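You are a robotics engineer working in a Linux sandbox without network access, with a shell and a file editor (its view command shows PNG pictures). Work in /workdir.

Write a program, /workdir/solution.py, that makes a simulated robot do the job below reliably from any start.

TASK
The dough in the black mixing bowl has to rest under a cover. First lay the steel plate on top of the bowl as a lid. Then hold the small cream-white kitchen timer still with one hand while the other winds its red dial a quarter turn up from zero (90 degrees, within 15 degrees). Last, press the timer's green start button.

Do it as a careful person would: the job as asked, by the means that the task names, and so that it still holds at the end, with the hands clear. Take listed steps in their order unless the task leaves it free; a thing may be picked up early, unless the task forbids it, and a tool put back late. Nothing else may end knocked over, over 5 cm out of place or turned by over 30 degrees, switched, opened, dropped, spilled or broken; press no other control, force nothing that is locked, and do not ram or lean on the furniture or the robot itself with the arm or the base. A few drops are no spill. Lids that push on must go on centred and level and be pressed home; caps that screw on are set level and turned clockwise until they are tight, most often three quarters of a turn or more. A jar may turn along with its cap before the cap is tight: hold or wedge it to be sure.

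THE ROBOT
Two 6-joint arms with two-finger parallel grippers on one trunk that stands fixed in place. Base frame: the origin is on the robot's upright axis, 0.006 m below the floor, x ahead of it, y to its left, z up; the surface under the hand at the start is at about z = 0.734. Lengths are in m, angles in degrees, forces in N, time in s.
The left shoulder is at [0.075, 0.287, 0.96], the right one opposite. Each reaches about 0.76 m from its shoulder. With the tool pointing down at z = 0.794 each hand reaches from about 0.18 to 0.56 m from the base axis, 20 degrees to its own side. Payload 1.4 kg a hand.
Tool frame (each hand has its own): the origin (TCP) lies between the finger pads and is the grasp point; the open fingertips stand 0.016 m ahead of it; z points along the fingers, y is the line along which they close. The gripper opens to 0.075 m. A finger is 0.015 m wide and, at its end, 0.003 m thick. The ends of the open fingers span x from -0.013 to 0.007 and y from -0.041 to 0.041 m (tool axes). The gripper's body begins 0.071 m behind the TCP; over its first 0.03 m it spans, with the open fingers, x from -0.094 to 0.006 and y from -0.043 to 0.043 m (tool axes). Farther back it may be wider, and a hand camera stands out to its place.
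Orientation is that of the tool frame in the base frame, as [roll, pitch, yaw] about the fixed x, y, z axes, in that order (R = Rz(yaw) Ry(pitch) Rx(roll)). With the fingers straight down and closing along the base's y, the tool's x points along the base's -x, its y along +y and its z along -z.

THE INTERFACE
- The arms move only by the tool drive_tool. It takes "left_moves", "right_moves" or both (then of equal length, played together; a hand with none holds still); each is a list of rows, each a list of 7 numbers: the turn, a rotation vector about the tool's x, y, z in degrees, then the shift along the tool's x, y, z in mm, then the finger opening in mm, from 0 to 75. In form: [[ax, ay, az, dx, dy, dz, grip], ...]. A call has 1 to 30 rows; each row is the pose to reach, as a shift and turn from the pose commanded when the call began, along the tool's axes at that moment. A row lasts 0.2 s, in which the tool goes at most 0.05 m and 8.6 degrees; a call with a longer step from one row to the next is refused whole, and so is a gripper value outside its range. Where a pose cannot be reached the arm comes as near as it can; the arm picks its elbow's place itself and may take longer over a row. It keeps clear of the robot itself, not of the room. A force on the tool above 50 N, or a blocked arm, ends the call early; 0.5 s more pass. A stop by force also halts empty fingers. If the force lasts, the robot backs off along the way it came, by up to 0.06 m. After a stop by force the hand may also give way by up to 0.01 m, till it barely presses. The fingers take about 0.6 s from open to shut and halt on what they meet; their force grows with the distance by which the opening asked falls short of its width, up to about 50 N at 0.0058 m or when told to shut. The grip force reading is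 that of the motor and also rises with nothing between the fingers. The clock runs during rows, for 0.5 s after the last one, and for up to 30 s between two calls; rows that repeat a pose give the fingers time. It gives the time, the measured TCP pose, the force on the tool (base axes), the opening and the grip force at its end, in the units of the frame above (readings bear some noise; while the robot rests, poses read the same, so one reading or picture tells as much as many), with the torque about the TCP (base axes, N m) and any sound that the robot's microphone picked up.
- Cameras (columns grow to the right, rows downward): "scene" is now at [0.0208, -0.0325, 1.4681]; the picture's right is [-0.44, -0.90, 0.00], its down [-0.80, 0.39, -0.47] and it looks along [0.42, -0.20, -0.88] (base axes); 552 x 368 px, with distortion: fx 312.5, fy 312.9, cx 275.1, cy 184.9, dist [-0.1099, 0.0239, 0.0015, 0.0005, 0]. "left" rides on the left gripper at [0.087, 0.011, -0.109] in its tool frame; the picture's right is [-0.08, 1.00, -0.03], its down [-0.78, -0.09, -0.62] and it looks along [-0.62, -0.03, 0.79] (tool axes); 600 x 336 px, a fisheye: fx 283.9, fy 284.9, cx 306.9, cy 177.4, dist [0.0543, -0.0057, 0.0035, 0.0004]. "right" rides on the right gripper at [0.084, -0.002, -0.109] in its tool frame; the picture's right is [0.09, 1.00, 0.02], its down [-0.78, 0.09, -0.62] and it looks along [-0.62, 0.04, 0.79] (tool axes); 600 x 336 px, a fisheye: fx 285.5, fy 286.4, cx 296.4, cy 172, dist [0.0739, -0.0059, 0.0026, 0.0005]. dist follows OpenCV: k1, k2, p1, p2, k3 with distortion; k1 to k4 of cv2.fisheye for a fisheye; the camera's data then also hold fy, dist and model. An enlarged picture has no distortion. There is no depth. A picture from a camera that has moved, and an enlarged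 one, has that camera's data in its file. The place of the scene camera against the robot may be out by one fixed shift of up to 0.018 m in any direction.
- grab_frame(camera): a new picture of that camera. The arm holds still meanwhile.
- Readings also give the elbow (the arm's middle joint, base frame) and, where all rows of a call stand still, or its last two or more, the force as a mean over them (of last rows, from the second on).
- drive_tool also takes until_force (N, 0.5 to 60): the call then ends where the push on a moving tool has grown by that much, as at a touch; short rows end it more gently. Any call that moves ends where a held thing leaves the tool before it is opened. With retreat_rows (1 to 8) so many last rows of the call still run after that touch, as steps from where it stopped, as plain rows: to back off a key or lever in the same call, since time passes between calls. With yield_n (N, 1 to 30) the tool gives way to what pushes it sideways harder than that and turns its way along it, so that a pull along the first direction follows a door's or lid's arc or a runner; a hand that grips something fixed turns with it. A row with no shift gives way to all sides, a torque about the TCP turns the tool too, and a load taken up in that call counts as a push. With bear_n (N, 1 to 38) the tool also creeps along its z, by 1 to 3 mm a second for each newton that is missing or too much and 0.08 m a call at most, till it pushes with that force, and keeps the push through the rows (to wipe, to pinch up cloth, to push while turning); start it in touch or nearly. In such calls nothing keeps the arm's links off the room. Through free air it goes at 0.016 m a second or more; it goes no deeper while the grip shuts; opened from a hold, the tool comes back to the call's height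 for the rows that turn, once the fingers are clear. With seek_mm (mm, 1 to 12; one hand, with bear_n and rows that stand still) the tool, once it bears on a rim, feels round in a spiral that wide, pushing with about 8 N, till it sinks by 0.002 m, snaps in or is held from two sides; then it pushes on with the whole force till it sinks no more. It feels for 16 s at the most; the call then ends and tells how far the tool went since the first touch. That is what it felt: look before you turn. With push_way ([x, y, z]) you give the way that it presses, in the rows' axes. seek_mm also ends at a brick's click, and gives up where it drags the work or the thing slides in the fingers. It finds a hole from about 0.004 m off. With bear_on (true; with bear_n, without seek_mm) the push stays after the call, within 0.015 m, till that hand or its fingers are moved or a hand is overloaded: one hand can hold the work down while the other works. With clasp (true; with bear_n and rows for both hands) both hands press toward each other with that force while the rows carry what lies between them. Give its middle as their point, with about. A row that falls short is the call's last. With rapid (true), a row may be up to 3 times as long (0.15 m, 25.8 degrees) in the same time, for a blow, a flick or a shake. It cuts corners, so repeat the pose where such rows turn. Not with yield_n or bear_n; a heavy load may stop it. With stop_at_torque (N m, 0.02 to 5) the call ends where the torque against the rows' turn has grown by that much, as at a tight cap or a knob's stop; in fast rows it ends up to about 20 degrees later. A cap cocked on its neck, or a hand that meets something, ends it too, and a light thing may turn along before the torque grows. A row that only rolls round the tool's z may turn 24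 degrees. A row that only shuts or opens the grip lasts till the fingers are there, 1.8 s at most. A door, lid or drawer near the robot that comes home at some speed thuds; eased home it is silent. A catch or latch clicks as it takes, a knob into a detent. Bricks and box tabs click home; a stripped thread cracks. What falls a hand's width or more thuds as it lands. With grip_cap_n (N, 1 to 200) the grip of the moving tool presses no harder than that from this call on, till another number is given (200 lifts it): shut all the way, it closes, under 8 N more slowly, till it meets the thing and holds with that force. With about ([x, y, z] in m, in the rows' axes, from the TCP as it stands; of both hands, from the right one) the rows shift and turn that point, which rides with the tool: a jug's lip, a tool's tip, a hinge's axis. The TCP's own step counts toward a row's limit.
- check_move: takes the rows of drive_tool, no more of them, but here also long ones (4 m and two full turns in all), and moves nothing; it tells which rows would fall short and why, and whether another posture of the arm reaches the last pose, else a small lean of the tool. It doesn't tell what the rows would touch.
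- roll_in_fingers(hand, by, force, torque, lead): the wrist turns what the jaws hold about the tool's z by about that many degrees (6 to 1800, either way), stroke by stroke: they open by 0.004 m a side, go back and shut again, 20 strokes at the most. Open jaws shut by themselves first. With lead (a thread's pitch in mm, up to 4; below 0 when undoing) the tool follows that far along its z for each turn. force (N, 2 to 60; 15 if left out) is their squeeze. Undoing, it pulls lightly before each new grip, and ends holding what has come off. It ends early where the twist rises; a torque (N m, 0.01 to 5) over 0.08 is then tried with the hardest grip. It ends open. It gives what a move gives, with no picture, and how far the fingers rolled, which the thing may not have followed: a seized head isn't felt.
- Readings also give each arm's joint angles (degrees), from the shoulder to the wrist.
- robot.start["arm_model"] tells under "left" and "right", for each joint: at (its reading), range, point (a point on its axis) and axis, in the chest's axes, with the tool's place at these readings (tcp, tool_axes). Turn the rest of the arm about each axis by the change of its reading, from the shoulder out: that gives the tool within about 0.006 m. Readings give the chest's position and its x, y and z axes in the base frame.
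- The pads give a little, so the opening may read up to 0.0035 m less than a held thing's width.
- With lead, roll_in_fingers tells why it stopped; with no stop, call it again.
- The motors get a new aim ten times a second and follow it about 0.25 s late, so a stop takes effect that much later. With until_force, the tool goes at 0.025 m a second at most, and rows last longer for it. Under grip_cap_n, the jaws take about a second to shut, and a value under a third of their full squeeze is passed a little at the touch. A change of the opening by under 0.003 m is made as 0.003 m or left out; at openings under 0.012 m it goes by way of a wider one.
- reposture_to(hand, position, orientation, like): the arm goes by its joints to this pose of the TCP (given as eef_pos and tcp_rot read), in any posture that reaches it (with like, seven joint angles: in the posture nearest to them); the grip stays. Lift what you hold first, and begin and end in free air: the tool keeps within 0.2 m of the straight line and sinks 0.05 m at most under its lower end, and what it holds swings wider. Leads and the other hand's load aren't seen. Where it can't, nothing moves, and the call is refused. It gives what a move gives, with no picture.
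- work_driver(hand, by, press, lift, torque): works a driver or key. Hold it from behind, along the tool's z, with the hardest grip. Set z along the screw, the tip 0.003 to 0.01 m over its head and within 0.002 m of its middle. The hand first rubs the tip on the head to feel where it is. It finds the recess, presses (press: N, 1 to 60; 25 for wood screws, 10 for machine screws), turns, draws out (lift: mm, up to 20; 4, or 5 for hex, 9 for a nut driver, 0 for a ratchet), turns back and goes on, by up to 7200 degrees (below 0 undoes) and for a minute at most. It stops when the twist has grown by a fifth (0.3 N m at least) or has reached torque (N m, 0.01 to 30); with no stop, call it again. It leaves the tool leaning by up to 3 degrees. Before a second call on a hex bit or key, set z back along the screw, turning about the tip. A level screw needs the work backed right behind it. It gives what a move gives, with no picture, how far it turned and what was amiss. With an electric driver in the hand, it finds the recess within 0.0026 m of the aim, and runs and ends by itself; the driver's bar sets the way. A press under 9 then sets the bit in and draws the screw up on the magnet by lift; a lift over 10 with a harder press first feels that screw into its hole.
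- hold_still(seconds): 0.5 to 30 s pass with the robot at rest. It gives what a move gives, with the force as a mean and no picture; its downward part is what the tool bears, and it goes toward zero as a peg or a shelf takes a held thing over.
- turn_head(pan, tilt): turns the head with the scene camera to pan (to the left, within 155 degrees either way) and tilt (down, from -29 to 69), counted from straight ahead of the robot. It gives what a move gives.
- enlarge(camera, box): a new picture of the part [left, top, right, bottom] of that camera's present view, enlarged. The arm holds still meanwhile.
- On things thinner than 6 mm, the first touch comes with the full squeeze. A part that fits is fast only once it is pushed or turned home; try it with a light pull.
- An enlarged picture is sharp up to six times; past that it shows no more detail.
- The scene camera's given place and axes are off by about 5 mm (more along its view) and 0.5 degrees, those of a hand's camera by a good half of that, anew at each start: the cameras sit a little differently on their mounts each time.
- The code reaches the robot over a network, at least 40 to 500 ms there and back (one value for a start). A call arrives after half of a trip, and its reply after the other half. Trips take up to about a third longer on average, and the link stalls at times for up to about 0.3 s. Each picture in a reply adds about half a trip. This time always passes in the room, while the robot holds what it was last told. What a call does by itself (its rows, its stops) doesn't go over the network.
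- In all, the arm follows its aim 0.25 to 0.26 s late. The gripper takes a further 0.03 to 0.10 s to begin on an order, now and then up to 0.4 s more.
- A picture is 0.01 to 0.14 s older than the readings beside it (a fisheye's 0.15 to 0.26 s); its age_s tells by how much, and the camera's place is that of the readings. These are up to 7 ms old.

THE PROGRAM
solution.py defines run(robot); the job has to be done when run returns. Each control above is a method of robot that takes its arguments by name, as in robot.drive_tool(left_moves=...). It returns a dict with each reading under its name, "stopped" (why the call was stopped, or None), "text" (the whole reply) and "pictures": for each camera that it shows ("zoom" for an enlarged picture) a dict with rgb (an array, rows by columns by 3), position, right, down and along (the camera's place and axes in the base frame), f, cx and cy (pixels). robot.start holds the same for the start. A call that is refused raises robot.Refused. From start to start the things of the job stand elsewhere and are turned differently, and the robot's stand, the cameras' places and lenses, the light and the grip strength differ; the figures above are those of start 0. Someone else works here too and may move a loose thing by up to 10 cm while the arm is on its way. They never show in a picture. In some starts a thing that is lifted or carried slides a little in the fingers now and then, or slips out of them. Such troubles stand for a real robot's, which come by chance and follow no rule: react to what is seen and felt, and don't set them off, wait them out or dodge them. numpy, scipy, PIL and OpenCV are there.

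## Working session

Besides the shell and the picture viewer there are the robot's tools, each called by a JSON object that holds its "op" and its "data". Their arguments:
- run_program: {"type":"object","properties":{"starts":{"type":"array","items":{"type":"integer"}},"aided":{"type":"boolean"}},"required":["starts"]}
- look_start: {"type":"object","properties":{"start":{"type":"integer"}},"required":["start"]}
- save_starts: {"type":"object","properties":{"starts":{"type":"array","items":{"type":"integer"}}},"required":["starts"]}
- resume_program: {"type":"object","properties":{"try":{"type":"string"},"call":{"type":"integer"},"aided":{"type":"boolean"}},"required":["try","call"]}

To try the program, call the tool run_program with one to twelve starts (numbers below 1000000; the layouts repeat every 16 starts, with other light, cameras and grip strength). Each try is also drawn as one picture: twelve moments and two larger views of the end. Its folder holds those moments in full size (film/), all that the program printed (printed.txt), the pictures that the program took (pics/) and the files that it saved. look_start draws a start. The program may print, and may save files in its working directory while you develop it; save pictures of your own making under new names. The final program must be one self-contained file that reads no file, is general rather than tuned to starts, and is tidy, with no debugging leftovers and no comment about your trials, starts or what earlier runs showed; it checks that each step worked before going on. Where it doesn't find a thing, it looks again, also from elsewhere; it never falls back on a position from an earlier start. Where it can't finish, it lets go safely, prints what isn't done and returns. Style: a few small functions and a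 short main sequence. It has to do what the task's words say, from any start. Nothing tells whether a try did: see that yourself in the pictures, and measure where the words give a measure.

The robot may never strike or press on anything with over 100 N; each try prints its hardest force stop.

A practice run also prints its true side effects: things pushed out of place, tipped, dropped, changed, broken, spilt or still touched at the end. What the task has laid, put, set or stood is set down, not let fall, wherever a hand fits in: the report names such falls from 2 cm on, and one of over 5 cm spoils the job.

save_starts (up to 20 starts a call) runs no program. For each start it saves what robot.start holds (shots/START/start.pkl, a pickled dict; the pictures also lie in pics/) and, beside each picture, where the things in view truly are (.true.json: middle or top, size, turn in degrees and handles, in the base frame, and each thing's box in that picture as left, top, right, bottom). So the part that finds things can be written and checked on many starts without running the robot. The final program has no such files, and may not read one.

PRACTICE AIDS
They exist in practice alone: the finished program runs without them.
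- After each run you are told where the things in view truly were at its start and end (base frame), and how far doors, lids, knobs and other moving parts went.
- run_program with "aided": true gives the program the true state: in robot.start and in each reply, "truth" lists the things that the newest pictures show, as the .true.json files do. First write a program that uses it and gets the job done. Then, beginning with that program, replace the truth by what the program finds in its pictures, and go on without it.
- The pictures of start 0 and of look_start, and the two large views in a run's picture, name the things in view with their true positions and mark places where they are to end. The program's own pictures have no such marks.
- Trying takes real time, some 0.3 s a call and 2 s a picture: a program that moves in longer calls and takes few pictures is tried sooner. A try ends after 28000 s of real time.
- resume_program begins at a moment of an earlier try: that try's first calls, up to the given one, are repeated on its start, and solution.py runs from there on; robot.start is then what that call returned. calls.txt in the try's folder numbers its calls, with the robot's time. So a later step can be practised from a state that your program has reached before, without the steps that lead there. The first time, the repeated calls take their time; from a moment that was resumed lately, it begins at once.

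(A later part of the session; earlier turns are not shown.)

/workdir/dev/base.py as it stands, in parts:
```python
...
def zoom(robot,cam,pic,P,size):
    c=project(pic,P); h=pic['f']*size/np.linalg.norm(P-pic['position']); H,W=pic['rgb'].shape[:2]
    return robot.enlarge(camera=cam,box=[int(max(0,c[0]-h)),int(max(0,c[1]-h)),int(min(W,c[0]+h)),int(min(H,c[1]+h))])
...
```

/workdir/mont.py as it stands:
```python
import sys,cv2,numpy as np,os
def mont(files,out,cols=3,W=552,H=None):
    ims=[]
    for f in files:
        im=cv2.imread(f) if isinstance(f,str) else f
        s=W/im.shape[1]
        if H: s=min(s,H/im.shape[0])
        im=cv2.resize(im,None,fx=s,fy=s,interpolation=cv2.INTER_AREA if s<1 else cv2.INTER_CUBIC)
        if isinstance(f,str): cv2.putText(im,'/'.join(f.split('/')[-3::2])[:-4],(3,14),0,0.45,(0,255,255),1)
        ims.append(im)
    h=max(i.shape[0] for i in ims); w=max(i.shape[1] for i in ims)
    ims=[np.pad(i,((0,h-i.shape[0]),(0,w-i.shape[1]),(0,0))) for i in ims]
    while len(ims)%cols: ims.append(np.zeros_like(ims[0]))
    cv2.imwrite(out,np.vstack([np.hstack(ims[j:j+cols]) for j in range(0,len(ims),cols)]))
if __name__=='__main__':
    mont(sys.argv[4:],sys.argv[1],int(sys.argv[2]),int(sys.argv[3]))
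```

View /workdir/pics/end036.png

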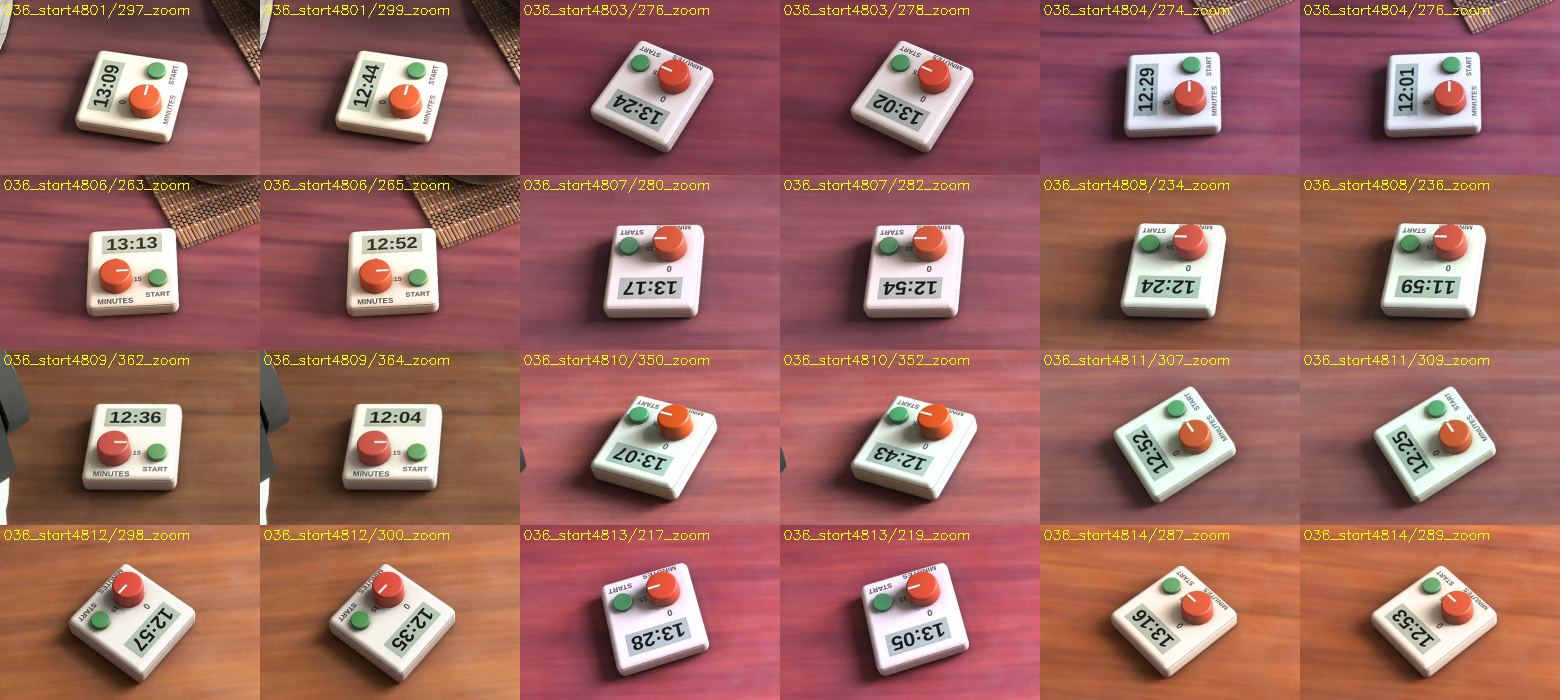

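View /workdir/runs/036_start4812/film.png

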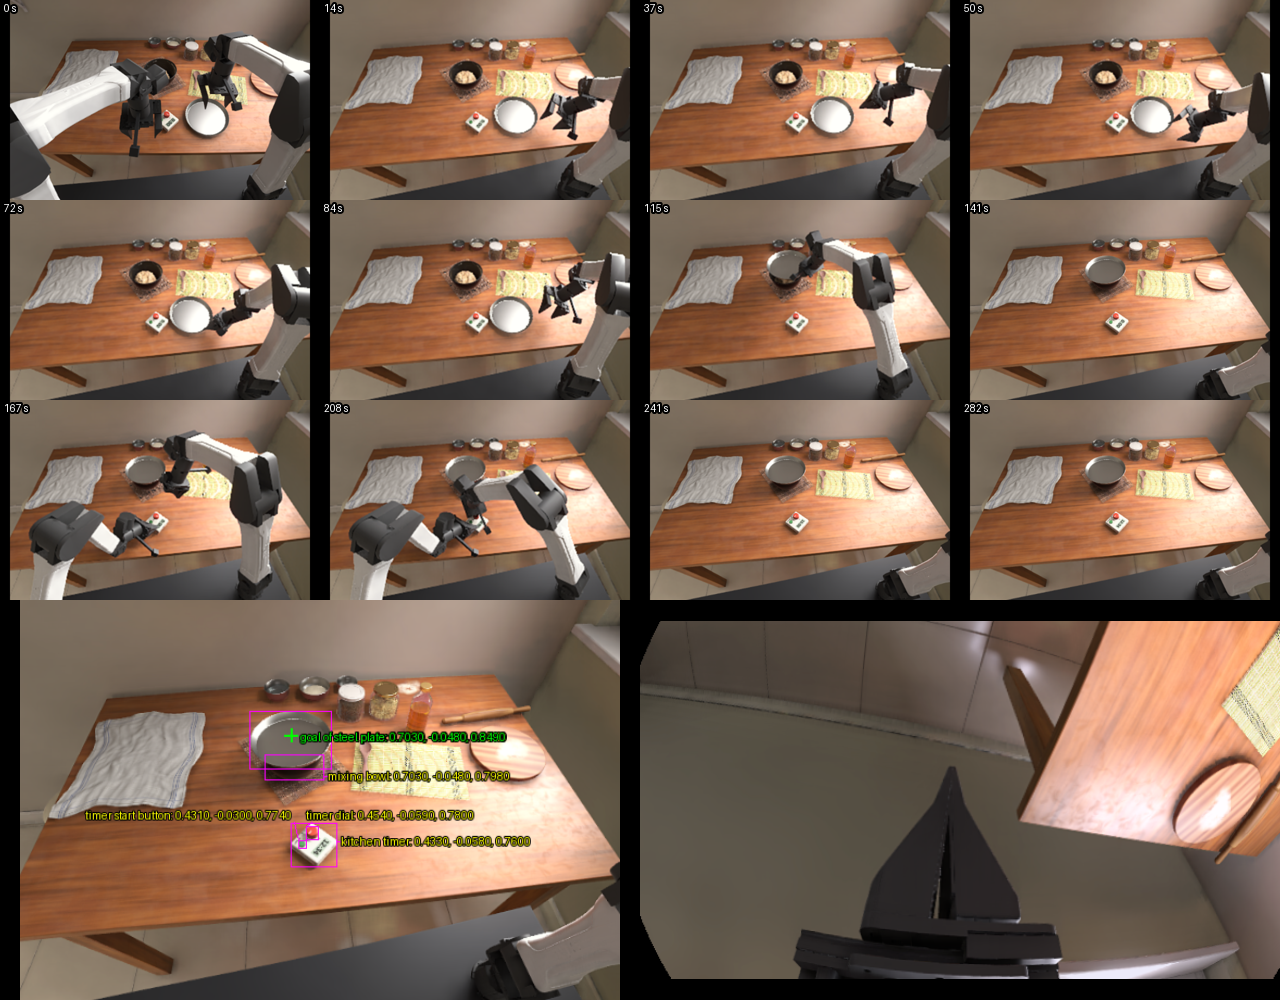

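```bash
cd /workdir && ls runs/036_start4811/pics | grep png | head -24 | tr '\n' ' '; python3 - <<'E'
from mont import mont
import glob
fs=[sorted(glob.glob(d+'/film/*.png'))[-1] for d in sorted(glob.glob('runs/036_*'))]
z=[f for f in sorted(glob.glob('runs/036_start4811/pics/*zoom.png'))][3:7]
mont(fs+z,'pics/end036b.png',4,380,260)
E
cat dev/parts/2_vision.py; python3 -m pyflakes solution.py 2>&1 | head; awk 'length>120' solution.py | wc -l; grep -n "open(\|pickle\|truth\|print(" solution.py
```

```text
000_left.png 000_right.png 000_scene.png 006_scene.png 008_scene.png 009_zoom.png 010_zoom.png 011_zoom.png 013_left.png 016_left.png 020_left.png 046_scene.png 047_zoom.png 048_scene.png 049_zoom.png 051_right.png 054_right.png 057_right.png 074_zoom.png 082_zoom.png 083_zoom.png 097_zoom.png 122_zoom.png 134_scene.png # ---------------------------------------------------------------- outlines, as strokes of twelve points

def arcs(x, y, z, radius, parts, half_span=180):
    a = np.radians(half_span) * ((np.arange(parts * 12) + .5) / (parts * 6) - 1).reshape(parts, 12)
    return np.stack([x + radius * np.cos(a), y + radius * np.sin(a), z + 0 * a], -1)


def box(x, y, z, half_x, half_y, part):
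    t, one = np.linspace(-part, part, 12), np.ones(12)
    sides = (t, one), (t, -one), (one, t), (-one, t)
    return np.array([np.stack([x + half_x * u, y + half_y * v, z * one], -1) for u, v in sides])


def finger_outline(opening):
    ends = np.array([[[5.3, 3.5, 16], [6.6, 6.4, -4]], [[3.2, 0, 15], [-7.7, 0, 8]],
                     [[-7.7, 0, 8], [-15.4, -.3, -4]], [[6, .3, 16], [6, 3.2, 16]]]) / 1000
    finger = np.linspace(ends[:, 0], ends[:, 1], 12, axis=1) + Y * opening / 2
    return np.vstack([finger, finger * [1, -1, 1]])


# In units of the thing's size.
PLATE_HEIGHT, BOWL_HEIGHT, TIMER_HEIGHT = .21, 1.05, .24
PLATE_WALL = 30
CASE, DISPLAY, DIAL_TOP, BUTTON = np.array([[.18, .208, 0], [.181, .508, 0], [0, 0, .17], [.472, -.013, .046]])
DIAL_RADIUS = .19
BOWL_OUTLINE = arcs(0, 0, 0, 1, 5, 95)
BOWL_NEAR_RIM, BOWL_WALL = np.vstack(arcs(0, 0, 0, -.985, 5, 95)), np.vstack(arcs(0, 0, -.55, -.8, 4, 65))
NO_BALLS = np.zeros((0, 4))
TIMER_OUTLINE = np.vstack([box(*DISPLAY, .35, .133, .9), box(*CASE - .04 * Z, .5, .537, .85),
                           arcs(*DIAL_TOP, .168, 3), arcs(0, 0, .01, DIAL_RADIUS, 2), arcs(*BUTTON, .105, 2)])


def timer_outline(timer, relief, eye):
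    """The timer's face and the foot of those sides of its case that are turned to the eye."""
    foot = box(*CASE - .21 * Z, .5, .537, .85)
    rays = unit(origin(inv(timer.pose) @ shift(eye)) / timer.size - foot.mean(1))
    facing = dot(unit((foot.mean(1) - CASE) * (1 - Z)), rays) > .15
    return np.vstack([TIMER_OUTLINE, foot[facing]]) * timer.size * [1, 1, relief]


def plate_outline(plate, eye, balls=NO_BALLS):
    """What an eye sees of the plate's rim, floor and foot, past its own wall and the balls (x, y, z, radius)."""
    rim, floor, foot = arcs(0, 0, 0, 1, 14), arcs(0, 0, -.167, .89, 12), arcs(0, 0, -PLATE_HEIGHT, .89, 12)
    rays = [origin(inv(plate.pose) @ shift(eye)) / plate.size - ring[:, 6] for ring in (floor, foot)]
    out = [norm(ring[:, 6] - ray * ring[0, 0, 2] / ray[:, 2:], axis=1) for ring, ray in zip((floor, foot), rays)]
    outline = np.vstack([rim, floor[out[0] < .98], foot[out[1] > 1.03]]) * plate.size
    rays = unit(carry(plate.pose, outline[:, 6]) - eye)
    return outline[(norm(np.cross(rays[:, None], balls[:, :3] - eye), axis=-1) > balls[:, 3]).all(1)]


# ---------------------------------------------------------------- pictures

def project(picture, points):
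    local = (points - picture["position"]) @ np.array([picture[k] for k in ("right", "down", "along")]).T
    xy = local[..., :2] / np.maximum(local[..., 2:], 1e-3)
    r, k = norm(xy, axis=-1, keepdims=True) + 1e-12, picture.get("dist")
    if picture.get("model") == "fisheye":
        t = np.arctan(r)
        xy = xy * t * np.polyval([k[3], k[2], k[1], k[0], 1], t * t) / r
    elif k is not None:
        p = np.array([k[3], k[2]])
        xy = xy * (np.polyval([k[4], k[1], k[0], 1], r * r) + 2 * dot(xy, p)[..., None]) + p * r * r
    return xy * [picture["f"], picture.get("fy", picture["f"])] + [picture["cx"], picture["cy"]]


def lookup(image, pixels):
    flat = pixels.reshape(-1, pixels.shape[-2], 2).clip(-1e4, 1e4).astype(np.float32)
    return cv2.remap(np.float32(image), flat, None, cv2.INTER_LINEAR).reshape(pixels.shape[:-1] + image.shape[2:])


def colours(picture, points):
    return lookup(picture["rgb"], project(picture, points))


def blur(image, sigma):
    return cv2.GaussianBlur(np.float32(image), (0, 0), sigma)


def level_grid(centre, half, step):
    t = np.arange(-half, half + step / 2, step)
    return centre + t[:, None, None] * X + t[:, None] * Y


def view_centre(picture, height):
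    eye, along = np.array([picture["position"], picture["along"]])
    return eye + along * (height - eye[2]) / along[2]


def scaled(thing, eye, factor):
    """The thing as it would be if it looked the same from so many times as far."""
    return Thing(shift((origin(thing.pose) - eye) * (factor - 1)) @ thing.pose, thing.size * factor)


def edge_field(rgb, floor):
    """Each pixel's edge direction as a doubled angle, of length near 1 on clear edges."""
    tone = np.log(blur(rgb, .9) + 20)
    g = np.gradient(tone, axis=1) + 1j * np.gradient(tone, axis=0)
    return (g * g).sum(-1) / ((abs(g)**2).sum(-1) + floor**2)


def fit_outline(picture, outline, guess, across, along, tip=0, yaw=0, stretch=0, tries=3, decoy=None):
    """The pose near the guess where the outline lies best on edges, how well (up to 1), and its height factor."""
    field = edge_field(picture["rgb"], .02)
    field = np.dstack([field.real, field.imag])
    if decoy is not None:
        cv2.polylines(field, [np.int32(project(picture, decoy).round())], False, (0, 0), 7)
    field = sum(w * blur(field, s) for w, s in ((.4, .7), (.3, 2), (.3, 5)))
    ray = unit(origin(guess) - picture["position"])
    side = unit(np.cross(ray, picture["right"]))
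    axes = np.array([side * across, np.cross(ray, side) * across, ray * along])

    def pose(x):
        return shift(origin(guess) + x[..., :3] @ axes) @ turn(x[..., 3:6] * [tip, tip, yaw]) @ attitude(guess)

    def tipping(x):
        return .05 * (x[3]**2 + x[4]**2)

    def misfit(x):
        points = outline.reshape(-1, 3) * (1 + x[6, :, None, None] * stretch * Z)
        pixels = project(picture, carry(pose(x.T), points)).reshape(x.shape[1], -1, 12, 2)
        tangent = np.angle(np.gradient(pixels, axis=2) @ [1, 1j])
        return (lookup(field, pixels) @ [1, 1j] * np.exp(-2j * tangent)).real.mean((1, 2)) + tipping(x)

    best = min((optimize.differential_evolution(
        misfit, [(-1, 1)] * 7, strategy="randtobest1bin", popsize=20, recombination=.9, maxiter=200, tol=.002,
        seed=seed, polish=False, vectorized=True, updating="deferred") for seed in range(tries)), key=lambda r: r.fun)
    return pose(best.x), tipping(best.x) - best.fun, 1 + best.x[6] * stretch


def spot_rounds(picture, height):
    """Rough places of the likeliest plate (round and grey) and bowl (round and black around its dough)."""
    grid = level_grid(view_centre(picture, height), .6, .004)
    rgb = colours(picture, grid)
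    field, radii = edge_field(rgb, .035), np.arange(.065, .155, .003)
    offset = level_grid(0, .16, .004) @ [1j, 1, 0]
    rings = [np.exp(-((abs(offset) - r) / .003)**2) for r in radii]
    radial = np.exp(-2j * np.angle(offset))
    votes = np.array([signal.fftconvolve(field, radial * ring / ring.sum(), "same").real for ring in rings])
    best, plates, bowls = votes.max(0), [(.35, None)], [(.5, None)]
    for i, j in np.argwhere((best == ndimage.maximum_filter(best, 21)) & (best > .35)):
        away = turn(Z, bearing(grid[i, j] - picture["position"]))
        thing = Thing(shift(grid[i, j]) @ away, radii[votes[:, i, j].argmax()])
        inside = rgb[norm(grid - grid[i, j], axis=-1) < .85 * thing.size]
        light = inside.max(1) + 1
        if np.percentile(light, 20) < .27 * np.percentile(light, 90):
            bowls.append((best[i, j], thing))
        else:
            plates.append((best[i, j] - np.median(np.ptp(inside, axis=1) / light), thing))
    return [max(found, key=lambda f: f[0])[1] for found in (plates, bowls)]


def spot_timer(picture, centre, half):
    """The rough place of the timer: a green spot with a white face and a dark dial about it."""
    grid = level_grid(centre, half, .002)
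    rgb = colours(picture, grid)
    green = blur((rgb[..., 1] - rgb[..., 0]) / (rgb[..., 0] + rgb[..., 1] + 20), 1.5)
    white = blur(picture["rgb"].min(-1), .002 * picture["f"] / norm(centre - picture["position"]))
    face = np.vstack([level_grid(CASE, .72, .06).reshape(-1, 3), *arcs(0, 0, .09, .12, 4)])
    pattern = (abs(face - CASE).max(1) < .52) & (norm(face, axis=1) > .2) & (norm(face - BUTTON, axis=1) > .12)
    yaw, size = choices(np.arange(0, 360, 4), np.geomspace(.06, .125, 20))
    layouts = carry(turn(Z, yaw), face - BUTTON) * size[:, None, None]
    best, timer = .4, None
    peaks = np.argwhere((green == ndimage.maximum_filter(green, 15)) & (green > .06))
    for i, j in sorted(peaks, key=lambda p: -green[tuple(p)])[:25]:
        button = grid[(norm(grid - grid[i, j], axis=-1) < .018) & (green > .5 * green[i, j])].mean(0)
        seen = lookup(white, project(picture, button + layouts))
        score = unit(seen - seen.mean(1, keepdims=True) + 1e-3) @ unit(pattern - pattern.mean())
        k = score.argmax()
        if score[k] > best:
            best, timer = score[k], Thing(shift(button) @ turn(Z, yaw[k]) @ shift(-BUTTON * size[k]), size[k])
    return timer


def dial_angle(picture, timer, relief):
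    """How far clockwise of the zero mark the dial's white pointer stands."""
    angle, aside = choices(np.arange(-20, 200), np.linspace(-.025, .025, 15))
    across, along = choices(np.linspace(-.03, .03, 8), np.linspace(.03, .135, 8))
    pointers = turn(Z, -angle) @ shift(np.outer(aside, X) + .185 * relief * Z)
    patches = carry(pointers, np.outer(across, X) + np.outer(along, Y))
    white = colours(picture, carry(timer.pose, patches * timer.size)).min(-1)
    return angle[np.argmax(white @ np.sign(.017 - abs(across)) * (1 - abs(aside)))]


def bare_table(picture, timer, grid):
    """Which points of a grid on the table lie under the timer, or look as smooth and coloured as the table round it."""
    tone = np.log(blur(colours(picture, grid), 1.2) + 10)
    apart = norm(grid - point(timer, CASE), axis=-1) / timer.size
    unlike = tone - np.median(tone[abs(apart - 1.2) < .1], axis=0)
    edges = norm(np.gradient(tone.mean(-1)), axis=0)
    return (np.ptp(unlike, axis=-1) < .5) & (unlike.mean(-1) > -.3) & (edges < .06) | (apart < 1.2)


python3.13: No module named pyflakes
0
1007:            print(trouble)
1019:    print("Not done: " + ", ".join(name for name, _, _ in steps) if steps else "Done.")
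```

View /workdir/pics/end036b.png

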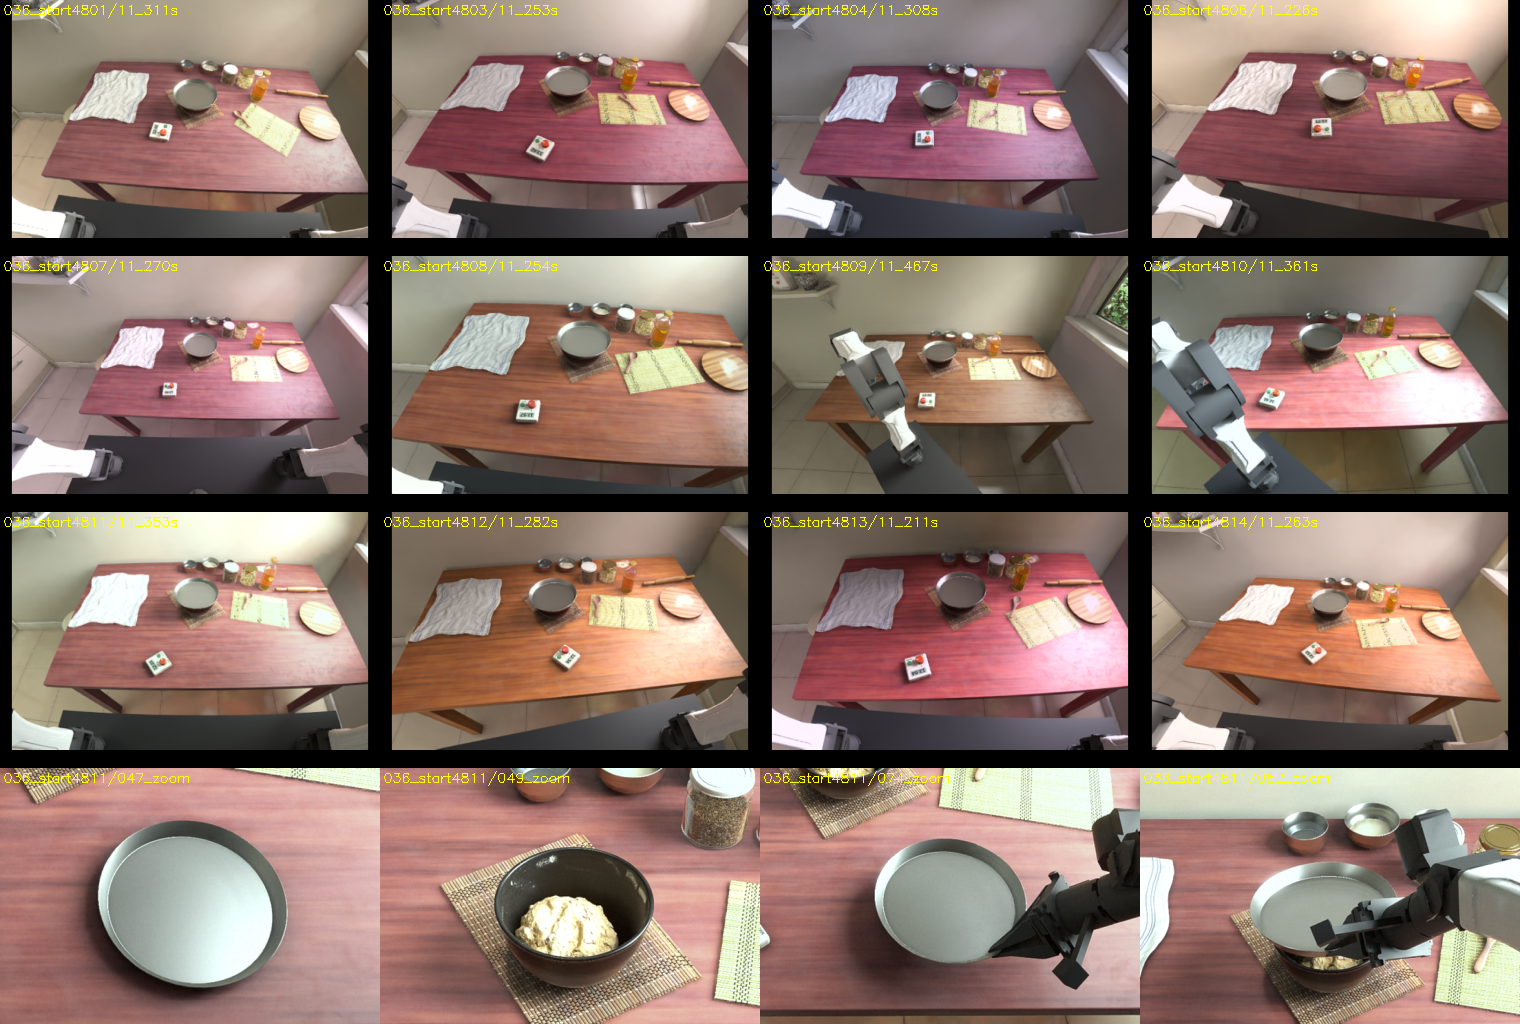

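{"op": "run_program", "data": {"starts": [4800,4802,4805,4815,70403,70409,70410,70413,70414,70401]}}

```text
start 4800: the program ran to its end; ended at 324 s after 305 calls; force stops 0; side effects: none; picture: runs/037_start4800/film.png
truly, at the start (base frame, m): steel plate middle [0.43, -0.235, 0.746], turned -153.0 degrees; mixing bowl middle [0.69, -0.083, 0.783], turned -95.0 degrees; kitchen timer middle [0.546, 0.033, 0.745], turned -10.0 degrees; timer dial middle [0.529, 0.019, 0.765], turned to 0.0 degrees (shut 0.0, open 180.0); timer start button middle [0.566, 0.012, 0.759], slid to -0.0 (shut 0.0, open 0.002); bamboo mat strip middle [0.574, -0.381, 0.738], turned to -0.1 degrees (shut -10.0, open 270.0); bamboo mat strip middle [0.574, -0.381, 0.735], turned to -0.0 degrees (shut -100.0, open 100.0); small wooden spoon middle [0.625, -0.347, 0.745], turned -26.0 degrees; bamboo mat strip middle [0.61, -0.395, 0.738], turned to 0.2 degrees (shut -100.0, open 100.0); bamboo mat strip middle [0.648, -0.409, 0.738], turned to -0.1 degrees (shut -100.0, open 100.0); onion dough middle [0.689, -0.075, 0.767]
truly, at the end (base frame, m): steel plate middle [0.692, -0.082, 0.838], turned 161.0 degrees; mixing bowl middle [0.69, -0.083, 0.783], turned -95.0 degrees; kitchen timer middle [0.525, 0.047, 0.745], turned -10.0 degrees; timer dial middle [0.508, 0.034, 0.765], turned to 90.0 degrees (shut 0.0, open 180.0); timer start button middle [0.545, 0.026, 0.759], slid to -0.0 (shut 0.0, open 0.002)
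truly, parts that move: timer dial turns from 0 (shut) to 180 (open) degrees: 0 at the start, 0 to 90 on the way, 90 at the end; timer start button slides from 0 (shut) to 2 (open) mm: -0 at the start, -0 to 1.9 on the way, -0 at the end; bamboo mat strip turns from -10 (shut) to 270 (open) degrees: -0.1 at the start, -0.1 to -0.1 on the way, -0.1 at the end; bamboo mat strip turns from -100 (shut) to 100 (open) degrees: -0 at the start, -0 to -0 on the way, -0 at the end; bamboo mat strip turns from -100 (shut) to 100 (open) degrees: 0.2 at the start, 0.2 to 0.2 on the way, 0.2 at the end; bamboo mat strip turns from -100 (shut) to 100 (open) degrees: -0.1 at the start, -0.1 to -0.1 on the way, -0.1 at the end; bamboo mat strip turns from -100 (shut) to 100 (open) degrees: -0 at the start, -0 to -0 on the way, -0 at the end; bamboo mat strip turns from -100 (shut) to 100 (open) degrees: 0 at the start, 0 to 0 on the way, 0 at the end
the plate is not where it was
Done.

start 4802: the program ran to its end; ended at 243 s after 197 calls; force stops 0; side effects: none; picture: runs/037_start4802/film.png
truly, at the start (base frame, m): steel plate middle [0.366, -0.223, 0.784], turned -97.0 degrees; mixing bowl middle [0.652, 0.068, 0.824], turned -85.0 degrees; kitchen timer middle [0.438, 0.047, 0.784], turned 65.0 degrees; timer dial middle [0.447, 0.027, 0.805], turned to 0.0 degrees (shut 0.0, open 180.0); timer start button middle [0.464, 0.061, 0.799], slid to -0.0 (shut 0.0, open 0.002); bamboo mat strip middle [0.579, -0.262, 0.776], turned to -0.1 degrees (shut -10.0, open 270.0); bamboo mat strip middle [0.579, -0.262, 0.774], turned to 0.0 degrees (shut -100.0, open 100.0); bamboo mat strip middle [0.619, -0.257, 0.776], turned to 0.1 degrees (shut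 -100.0, open 100.0); onion dough middle [0.65, 0.076, 0.807]; bamboo mat strip middle [0.662, -0.252, 0.776], turned to 0.0 degrees (shut -100.0, open 100.0); bamboo mat strip middle [0.644, 0.157, 0.774], turned to 0.0 degrees (shut -100.0, open 100.0); bamboo mat strip middle [0.647, 0.158, 0.776], turned to -0.1 degrees (shut -10.0, open 270.0)
truly, at the end (base frame, m): steel plate middle [0.653, 0.066, 0.883], turned -54.0 degrees; mixing bowl middle [0.652, 0.068, 0.824], turned -85.0 degrees; kitchen timer middle [0.438, 0.046, 0.784], turned 65.0 degrees; timer dial middle [0.446, 0.026, 0.805], turned to 90.0 degrees (shut 0.0, open 180.0); timer start button middle [0.463, 0.06, 0.799], slid to -0.0 (shut 0.0, open 0.002)
truly, parts that move: timer dial turns from 0 (shut) to 180 (open) degrees: 0 at the start, 0 to 90 on the way, 90 at the end; timer start button slides from 0 (shut) to 2 (open) mm: -0 at the start, -0 to 1.2 on the way, -0 at the end; bamboo mat strip turns from -10 (shut) to 270 (open) degrees: -0.1 at the start, -0.1 to -0.1 on the way, -0.1 at the end; bamboo mat strip turns from -100 (shut) to 100 (open) degrees: 0 at the start, 0 to 0 on the way, 0 at the end; bamboo mat strip turns from -100 (shut) to 100 (open) degrees: 0.1 at the start, 0.1 to 0.1 on the way, 0.1 at the end; bamboo mat strip turns from -100 (shut) to 100 (open) degrees: 0 at the start, 0 to 0 on the way, 0 at the end; bamboo mat strip turns from -100 (shut) to 100 (open) degrees: 0 at the start, -0.1 to 0 on the way, 0 at the end; bamboo mat strip turns from -10 (shut) to 270 (open) degrees: -0.1 at the start, -0.3 to -0.1 on the way, -0.2 at the end
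Done.

start 4805: the program ran to its end; ended at 207 s after 209 calls; force stops 0; side effects: none; picture: runs/037_start4805/film.png
truly, at the start (base frame, m): steel plate middle [0.395, -0.244, 0.743], turned 100.0 degrees; mixing bowl middle [0.676, -0.08, 0.781], turned -94.0 degrees; kitchen timer middle [0.358, 0.037, 0.742], turned -164.0 degrees; timer dial middle [0.368, 0.058, 0.761], turned to 0.0 degrees (shut 0.0, open 180.0); timer start button middle [0.329, 0.048, 0.756], slid to -0.0 (shut 0.0, open 0.002); bamboo mat strip middle [0.51, -0.39, 0.735], turned to -0.1 degrees (shut -10.0, open 270.0); bamboo mat strip middle [0.51, -0.39, 0.733], turned to 0.0 degrees (shut -100.0, open 100.0); bamboo mat strip middle [0.55, -0.401, 0.735], turned to 0.1 degrees (shut -100.0, open 100.0); bamboo mat strip middle [0.681, 0.005, 0.733], turned to 0.0 degrees (shut -100.0, open 100.0); bamboo mat strip middle [0.684, 0.006, 0.735], turned to -0.2 degrees (shut -10.0, open 270.0); onion dough middle [0.675, -0.072, 0.765]; bamboo mat strip middle [0.591, -0.412, 0.735], turned to 0.0 degrees (shut -100.0, open 100.0); bamboo mat strip middle [0.699, -0.033, 0.733], turned to -0.0 degrees (shut -100.0, open 100.0); bamboo mat strip middle [0.702, -0.032, 0.735], turned to 0.2 degrees (shut -100.0, open 100.0); small wooden spoon middle [0.588, -0.354, 0.742], turned -58.0 degrees
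truly, at the end (base frame, m): steel plate middle [0.678, -0.078, 0.837], turned 63.0 degrees; mixing bowl middle [0.677, -0.08, 0.781], turned -94.0 degrees; kitchen timer middle [0.359, 0.038, 0.743], turned -164.0 degrees; timer dial middle [0.369, 0.06, 0.761], turned to 90.0 degrees (shut 0.0, open 180.0); timer start button middle [0.329, 0.05, 0.756], slid to -0.0 (shut 0.0, open 0.002)
truly, parts that move: timer dial turns from 0 (shut) to 180 (open) degrees: 0 at the start, 0 to 90 on the way, 90 at the end; timer start button slides from 0 (shut) to 2 (open) mm: -0 at the start, -0 to 1.5 on the way, -0 at the end; bamboo mat strip turns from -10 (shut) to 270 (open) degrees: -0.1 at the start, -0.1 to -0.1 on the way, -0.1 at the end; bamboo mat strip turns from -100 (shut) to 100 (open) degrees: 0 at the start, 0 to 0 on the way, 0 at the end; bamboo mat strip turns from -100 (shut) to 100 (open) degrees: 0.1 at the start, 0.1 to 0.1 on the way, 0.1 at the end; bamboo mat strip turns from -100 (shut) to 100 (open) degrees: 0 at the start, 0 to 0 on the way, -0 at the end; bamboo mat strip turns from -10 (shut) to 270 (open) degrees: -0.2 at the start, -0.2 to -0.2 on the way, -0.2 at the end; bamboo mat strip turns from -100 (shut) to 100 (open) degrees: 0 at the start, 0 to 0 on the way, 0 at the end
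Done.

start 4815: the program ran to its end; ended at 227 s after 199 calls; force stops 0; side effects: none; picture: runs/037_start4815/film.png
truly, at the start (base frame, m): steel plate middle [0.397, -0.173, 0.714], turned 175.0 degrees; mixing bowl middle [0.691, -0.071, 0.75], turned -95.0 degrees; kitchen timer middle [0.426, 0.021, 0.713], turned -128.0 degrees; timer dial middle [0.422, 0.041, 0.731], turned to 0.0 degrees (shut 0.0, open 180.0); timer start button middle [0.4, 0.014, 0.726], slid to -0.0 (shut 0.0, open 0.002); small wooden spoon middle [0.606, -0.267, 0.711], turned -32.0 degrees; bamboo mat strip middle [0.559, -0.426, 0.707], turned to -0.1 degrees (shut -10.0, open 270.0); bamboo mat strip middle [0.559, -0.426, 0.704], turned to -0.0 degrees (shut -100.0, open 100.0); bamboo mat strip middle [0.598, -0.422, 0.707], turned to 0.2 degrees (shut -100.0, open 100.0); onion dough middle [0.69, -0.063, 0.734]; bamboo mat strip middle [0.639, -0.417, 0.707], turned to -0.0 degrees (shut -100.0, open 100.0); bamboo mat strip middle [0.697, 0.009, 0.704], turned to 0.0 degrees (shut -100.0, open 100.0); bamboo mat strip middle [0.7, 0.01, 0.707], turned to -0.2 degrees (shut -10.0, open 270.0)
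truly, at the end (base frame, m): steel plate middle [0.696, -0.068, 0.803], turned 133.0 degrees; mixing bowl middle [0.691, -0.071, 0.75], turned -95.0 degrees; kitchen timer middle [0.433, 0.016, 0.713], turned -127.0 degrees; timer dial middle [0.429, 0.036, 0.731], turned to 90.0 degrees (shut 0.0, open 180.0); timer start button middle [0.407, 0.009, 0.726], slid to -0.0 (shut 0.0, open 0.002)
truly, parts that move: timer dial turns from 0 (shut) to 180 (open) degrees: 0 at the start, 0 to 90 on the way, 90 at the end; timer start button slides from 0 (shut) to 2 (open) mm: -0 at the start, -0 to 1.9 on the way, -0 at the end; bamboo mat strip turns from -10 (shut) to 270 (open) degrees: -0.1 at the start, -0.1 to -0.1 on the way, -0.1 at the end; bamboo mat strip turns from -100 (shut) to 100 (open) degrees: -0 at the start, -0 to -0 on the way, -0 at the end; bamboo mat strip turns from -100 (shut) to 100 (open) degrees: 0.2 at the start, 0.2 to 0.2 on the way, 0.2 at the end; bamboo mat strip turns from -100 (shut) to 100 (open) degrees: -0 at the start, -0 to -0 on the way, -0 at the end; bamboo mat strip turns from -100 (shut) to 100 (open) degrees: 0 at the start, 0 to 0 on the way, -0 at the end; bamboo mat strip turns from -10 (shut) to 270 (open) degrees: -0.2 at the start, -0.2 to -0.2 on the way, -0.2 at the end
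Done.

start 70403: the program ran to its end; ended at 250 s after 238 calls; force stops 0; side effects: none; picture: runs/037_start70403/film.png
truly, at the start (base frame, m): steel plate middle [0.4, -0.149, 0.827], turned 71.0 degrees; mixing bowl middle [0.746, 0.045, 0.869], turned -91.0 degrees; kitchen timer middle [0.41, 0.148, 0.826], turned 66.0 degrees; timer dial middle [0.42, 0.126, 0.845], turned to 0.0 degrees (shut 0.0, open 180.0); timer start button middle [0.438, 0.164, 0.839], slid to -0.0 (shut 0.0, open 0.002); bamboo mat strip middle [0.585, -0.293, 0.818], turned to -0.1 degrees (shut -10.0, open 270.0); bamboo mat strip middle [0.585, -0.293, 0.816], turned to 0.0 degrees (shut -100.0, open 100.0); bamboo mat strip middle [0.629, -0.293, 0.818], turned to 0.1 degrees (shut -100.0, open 100.0); bamboo mat strip middle [0.629, -0.293, 0.816], turned to -0.0 degrees (shut -100.0, open 100.0); bamboo mat strip middle [0.674, -0.293, 0.818], turned to 0.0 degrees (shut -100.0, open 100.0); bamboo mat middle [0.675, -0.293, 0.816], turned -90.0 degrees; small wooden spoon middle [0.709, -0.287, 0.826], turned 32.0 degrees; bamboo mat strip middle [0.72, -0.292, 0.818], turned to -0.0 degrees (shut -100.0, open 100.0); bamboo mat strip middle [0.764, -0.292, 0.818], turned to 0.0 degrees (shut -100.0, open 100.0); bamboo mat strip middle [0.748, 0.138, 0.816], turned to -0.0 degrees (shut -100.0, open 100.0); bamboo mat strip middle [0.75, 0.139, 0.818], turned to -0.2 degrees (shut -10.0, open 270.0)
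truly, at the end (base frame, m): steel plate middle [0.749, 0.044, 0.93], turned 117.0 degrees; mixing bowl middle [0.746, 0.045, 0.869], turned -91.0 degrees; kitchen timer middle [0.409, 0.146, 0.826], turned 67.0 degrees; timer dial middle [0.419, 0.124, 0.845], turned to 90.0 degrees (shut 0.0, open 180.0); timer start button middle [0.437, 0.162, 0.839], slid to -0.0 (shut 0.0, open 0.002)
truly, parts that move: timer dial turns from 0 (shut) to 180 (open) degrees: 0 at the start, 0 to 90.3 on the way, 90 at the end; timer start button slides from 0 (shut) to 2 (open) mm: -0 at the start, -0 to 2 on the way, -0 at the end; bamboo mat strip turns from -10 (shut) to 270 (open) degrees: -0.1 at the start, -0.1 to -0.1 on the way, -0.1 at the end; bamboo mat strip turns from -100 (shut) to 100 (open) degrees: 0 at the start, 0 to 0 on the way, 0 at the end; bamboo mat strip turns from -100 (shut) to 100 (open) degrees: 0.1 at the start, 0.1 to 0.1 on the way, 0.1 at the end; bamboo mat strip turns from -100 (shut) to 100 (open) degrees: -0 at the start, -0 to -0 on the way, -0 at the end; bamboo mat strip turns from -100 (shut) to 100 (open) degrees: 0 at the start, 0 to 0 on the way, 0 at the end; bamboo mat strip turns from -100 (shut) to 100 (open) degrees: -0 at the start, -0 to -0 on the way, -0 at the end
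Done.

start 70409: the program ran to its end; ended at 391 s after 321 calls; force stops 0; side effects: none; picture: runs/037_start70409/film.png
truly, at the start (base frame, m): steel plate middle [0.494, 0.4, 0.797], turned -85.0 degrees; mixing bowl middle [0.559, 0.72, 0.837], turned -44.0 degrees; kitchen timer middle [0.296, 0.536, 0.796], turned -43.0 degrees; timer dial middle [0.272, 0.533, 0.816], turned to 0.0 degrees (shut 0.0, open 180.0); timer start button middle [0.301, 0.505, 0.81], slid to -0.0 (shut 0.0, open 0.002); onion dough middle [0.552, 0.724, 0.82]
truly, at the end (base frame, m): steel plate middle [0.558, 0.72, 0.897], turned -78.0 degrees; mixing bowl middle [0.559, 0.72, 0.837], turned -44.0 degrees; kitchen timer middle [0.294, 0.533, 0.796], turned -43.0 degrees; timer dial middle [0.271, 0.531, 0.816], turned to 90.0 degrees (shut 0.0, open 180.0); timer start button middle [0.3, 0.502, 0.81], slid to -0.0 (shut 0.0, open 0.002)
truly, parts that move: timer dial turns from 0 (shut) to 180 (open) degrees: 0 at the start, 0 to 90.9 on the way, 90 at the end; timer start button slides from 0 (shut) to 2 (open) mm: -0 at the start, -0 to 1.6 on the way, -0 at the end; bamboo mat strip turns from -10 (shut) to 270 (open) degrees: -0.1 at the start, -0.1 to -0.1 on the way, -0.1 at the end; bamboo mat strip turns from -100 (shut) to 100 (open) degrees: -0 at the start, -0 to -0 on the way, -0 at the end; bamboo mat strip turns from -100 (shut) to 100 (open) degrees: 0 at the start, 0 to 0 on the way, -0 at the end; bamboo mat strip turns from -10 (shut) to 270 (open) degrees: -0.2 at the start, -0.2 to -0.2 on the way, -0.2 at the end; bamboo mat strip turns from -100 (shut) to 100 (open) degrees: -0 at the start, -0.1 to -0 on the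 way, -0 at the end; bamboo mat strip turns from -100 (shut) to 100 (open) degrees: 0.2 at the start, 0.2 to 0.3 on the way, 0.2 at the end
the plate is not where it was
Done.

start 70410: the program ran to its end; ended at 425 s after 325 calls; force stops 0; side effects: none; picture: runs/037_start70410/film.png
truly, at the start (base frame, m): steel plate middle [0.515, 0.282, 0.797], turned -37.0 degrees; mixing bowl middle [0.677, 0.593, 0.837], turned -50.0 degrees; kitchen timer middle [0.304, 0.548, 0.797], turned 110.0 degrees; timer dial middle [0.325, 0.54, 0.818], turned to 0.0 degrees (shut 0.0, open 180.0); timer start button middle [0.313, 0.577, 0.812], slid to -0.0 (shut 0.0, open 0.002)
truly, at the end (base frame, m): steel plate middle [0.677, 0.596, 0.896], turned 7.0 degrees; mixing bowl middle [0.675, 0.594, 0.837], turned -48.0 degrees; kitchen timer middle [0.304, 0.553, 0.797], turned 110.0 degrees; timer dial middle [0.325, 0.545, 0.818], turned to 90.0 degrees (shut 0.0, open 180.0); timer start button middle [0.313, 0.581, 0.812], slid to -0.0 (shut 0.0, open 0.002)
truly, parts that move: timer dial turns from 0 (shut) to 180 (open) degrees: 0 at the start, 0 to 90.3 on the way, 90 at the end; timer start button slides from 0 (shut) to 2 (open) mm: -0 at the start, -0 to 2.2 on the way, -0 at the end; bamboo mat strip turns from -100 (shut) to 100 (open) degrees: -0 at the start, -0.1 to -0 on the way, -0 at the end; bamboo mat strip turns from -10 (shut) to 270 (open) degrees: -0.2 at the start, -0.4 to -0.2 on the way, -0.2 at the end; bamboo mat strip turns from -100 (shut) to 100 (open) degrees: -0 at the start, -0 to -0 on the way, -0 at the end; bamboo mat strip turns from -100 (shut) to 100 (open) degrees: 0.2 at the start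, 0.2 to 0.6 on the way, 0.2 at the end; bamboo mat strip turns from -10 (shut) to 270 (open) degrees: -0.1 at the start, -0.1 to -0.1 on the way, -0.1 at the end; bamboo mat strip turns from -100 (shut) to 100 (open) degrees: -0 at the start, -0 to -0 on the way, -0 at the end
Done.

start 70413: the program ran to its end; ended at 269 s after 224 calls; force stops 0; side effects: none; picture: runs/037_start70413/film.png
truly, at the start (base frame, m): steel plate middle [0.4, -0.172, 0.734], turned 136.0 degrees; mixing bowl middle [0.667, 0.028, 0.771], turned -85.0 degrees; kitchen timer middle [0.355, 0.177, 0.734], turned 113.0 degrees; timer dial middle [0.377, 0.17, 0.753], turned to 0.0 degrees (shut 0.0, open 180.0); timer start button middle [0.363, 0.206, 0.748], slid to -0.0 (shut 0.0, open 0.002); bamboo mat strip middle [0.532, -0.376, 0.726], turned to -0.1 degrees (shut -10.0, open 270.0); bamboo mat strip middle [0.532, -0.376, 0.724], turned to -0.1 degrees (shut -100.0, open 100.0); bamboo mat strip middle [0.567, -0.36, 0.726], turned to 0.3 degrees (shut -100.0, open 100.0); bamboo mat strip middle [0.567, -0.36, 0.724], turned to 0.1 degrees (shut -100.0, open 100.0); bamboo mat strip middle [0.603, -0.344, 0.727], turned to -0.1 degrees (shut -100.0, open 100.0); bamboo mat middle [0.602, -0.344, 0.724], turned -66.0 degrees; bamboo mat strip middle [0.638, -0.328, 0.724], turned to -0.1 degrees (shut -100.0, open 100.0); bamboo mat strip middle [0.639, -0.327, 0.726], turned to -0.1 degrees (shut -100.0, open 100.0)
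truly, at the end (base frame, m): steel plate middle [0.657, 0.032, 0.825], turned -179.0 degrees; mixing bowl middle [0.666, 0.029, 0.771], turned -85.0 degrees; kitchen timer middle [0.41, 0.243, 0.734], turned 111.0 degrees; timer dial middle [0.431, 0.235, 0.753], turned to 90.0 degrees (shut 0.0, open 180.0); timer start button middle [0.418, 0.272, 0.748], slid to -0.0 (shut 0.0, open 0.002)
truly, parts that move: timer dial turns from 0 (shut) to 180 (open) degrees: 0 at the start, 0 to 90.9 on the way, 90 at the end; timer start button slides from 0 (shut) to 2 (open) mm: -0 at the start, -0 to 1.3 on the way, -0 at the end; bamboo mat strip turns from -10 (shut) to 270 (open) degrees: -0.1 at the start, -0.1 to -0.1 on the way, -0.1 at the end; bamboo mat strip turns from -100 (shut) to 100 (open) degrees: -0.1 at the start, -0.1 to -0.1 on the way, -0.1 at the end; bamboo mat strip turns from -100 (shut) to 100 (open) degrees: 0.3 at the start, 0.3 to 0.3 on the way, 0.3 at the end; bamboo mat strip turns from -100 (shut) to 100 (open) degrees: 0.1 at the start, 0.1 to 0.1 on the way, 0.1 at the end; bamboo mat strip turns from -100 (shut) to 100 (open) degrees: -0.1 at the start, -0.1 to -0.1 on the way, -0.1 at the end; bamboo mat strip turns from -100 (shut) to 100 (open) degrees: -0.1 at the start, -0.1 to -0.1 on the way, -0.1 at the end
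the timer has been moved
Done.

start 70414: the program ran to its end; ended at 481 s after 348 calls; force stops 0; side effects: none; picture: runs/037_start70414/film.png
truly, at the start (base frame, m): steel plate middle [0.428, -0.187, 0.818], turned 106.0 degrees; mixing bowl middle [0.789, 0.064, 0.859], turned -94.0 degrees; kitchen timer middle [0.488, 0.122, 0.817], turned 48.0 degrees; timer dial middle [0.49, 0.098, 0.836], turned to 0.0 degrees (shut 0.0, open 180.0); timer start button middle [0.52, 0.129, 0.831], slid to -0.0 (shut 0.0, open 0.002); bamboo mat strip middle [0.584, -0.29, 0.81], turned to -0.1 degrees (shut -10.0, open 270.0); bamboo mat strip middle [0.584, -0.29, 0.807], turned to -0.0 degrees (shut -100.0, open 100.0); bamboo mat strip middle [0.626, -0.285, 0.81], turned to 0.2 degrees (shut -100.0, open 100.0)
truly, at the end (base frame, m): steel plate middle [0.797, 0.061, 0.919], turned 161.0 degrees; mixing bowl middle [0.789, 0.064, 0.859], turned -94.0 degrees; kitchen timer middle [0.49, 0.12, 0.817], turned 50.0 degrees; timer dial middle [0.494, 0.096, 0.836], turned to 90.0 degrees (shut 0.0, open 180.0); timer start button middle [0.522, 0.128, 0.831], slid to -0.0 (shut 0.0, open 0.002)
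truly, parts that move: timer dial turns from 0 (shut) to 180 (open) degrees: 0 at the start, 0 to 90.6 on the way, 90 at the end; timer start button slides from 0 (shut) to 2 (open) mm: -0 at the start, -0 to 2 on the way, -0 at the end; bamboo mat strip turns from -10 (shut) to 270 (open) degrees: -0.1 at the start, -0.1 to -0.1 on the way, -0.1 at the end; bamboo mat strip turns from -100 (shut) to 100 (open) degrees: -0 at the start, -0 to -0 on the way, -0 at the end; bamboo mat strip turns from -100 (shut) to 100 (open) degrees: 0.2 at the start, 0.2 to 0.2 on the way, 0.2 at the end; bamboo mat strip turns from -100 (shut) to 100 (open) degrees: -0 at the start, -0 to -0 on the way, -0 at the end; bamboo mat strip turns from -100 (shut) to 100 (open) degrees: -0 at the start, -0 to -0 on the way, -0 at the end; bamboo mat strip turns from -100 (shut) to 100 (open) degrees: 0 at the start, 0 to 0 on the way, 0 at the end
the left hand met nothing where it should have touched
Done.

start 70401: the program ran to its end; ended at 282 s after 256 calls; force stops 0; side effects: none; picture: runs/037_start70401/film.png
truly, at the start (base frame, m): steel plate middle [0.358, -0.128, 0.741], turned -82.0 degrees; mixing bowl middle [0.69, -0.018, 0.779], turned -90.0 degrees; kitchen timer middle [0.522, 0.144, 0.74], turned -6.0 degrees; timer dial middle [0.505, 0.128, 0.758], turned to 0.0 degrees (shut 0.0, open 180.0); timer start button middle [0.545, 0.122, 0.752], slid to -0.0 (shut 0.0, open 0.002); bamboo mat strip middle [0.53, -0.342, 0.733], turned to -0.1 degrees (shut -10.0, open 270.0); bamboo mat strip middle [0.53, -0.342, 0.731], turned to -0.0 degrees (shut -100.0, open 100.0); bamboo mat strip middle [0.689, 0.067, 0.731], turned to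 0.0 degrees (shut -100.0, open 100.0); bamboo mat strip middle [0.692, 0.068, 0.733], turned to -0.2 degrees (shut -10.0, open 270.0); onion dough middle [0.689, -0.01, 0.763]; bamboo mat strip middle [0.561, -0.365, 0.733], turned to 0.2 degrees (shut -100.0, open 100.0); small wooden spoon middle [0.629, -0.265, 0.739], turned 33.0 degrees; bamboo mat strip middle [0.71, 0.03, 0.731], turned to -0.0 degrees (shut -100.0, open 100.0); bamboo mat strip middle [0.713, 0.032, 0.733], turned to 0.2 degrees (shut -100.0, open 100.0)
truly, at the end (base frame, m): steel plate middle [0.695, -0.013, 0.835], turned -132.0 degrees; mixing bowl middle [0.69, -0.018, 0.779], turned -90.0 degrees; kitchen timer middle [0.604, 0.168, 0.74], turned -13.0 degrees; timer dial middle [0.585, 0.154, 0.758], turned to 90.0 degrees (shut 0.0, open 180.0); timer start button middle [0.624, 0.144, 0.752], slid to -0.0 (shut 0.0, open 0.002)
truly, parts that move: timer dial turns from 0 (shut) to 180 (open) degrees: 0 at the start, 0 to 90.7 on the way, 90 at the end; timer start button slides from 0 (shut) to 2 (open) mm: -0 at the start, -0 to 1.8 on the way, -0 at the end; bamboo mat strip turns from -10 (shut) to 270 (open) degrees: -0.1 at the start, -0.1 to -0.1 on the way, -0.1 at the end; bamboo mat strip turns from -100 (shut) to 100 (open) degrees: -0 at the start, -0 to -0 on the way, -0 at the end; bamboo mat strip turns from -100 (shut) to 100 (open) degrees: 0 at the start, 0 to 0 on the way, -0 at the end; bamboo mat strip turns from -10 (shut) to 270 (open) degrees: -0.2 at the start, -0.2 to -0.2 on the way, -0.2 at the end; bamboo mat strip turns from -100 (shut) to 100 (open) degrees: 0.2 at the start, 0.2 to 0.2 on the way, 0.2 at the end; bamboo mat strip turns from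 -100 (shut) to 100 (open) degrees: -0 at the start, -0 to -0 on the way, -0 at the end
the timer has been moved
Done.
```

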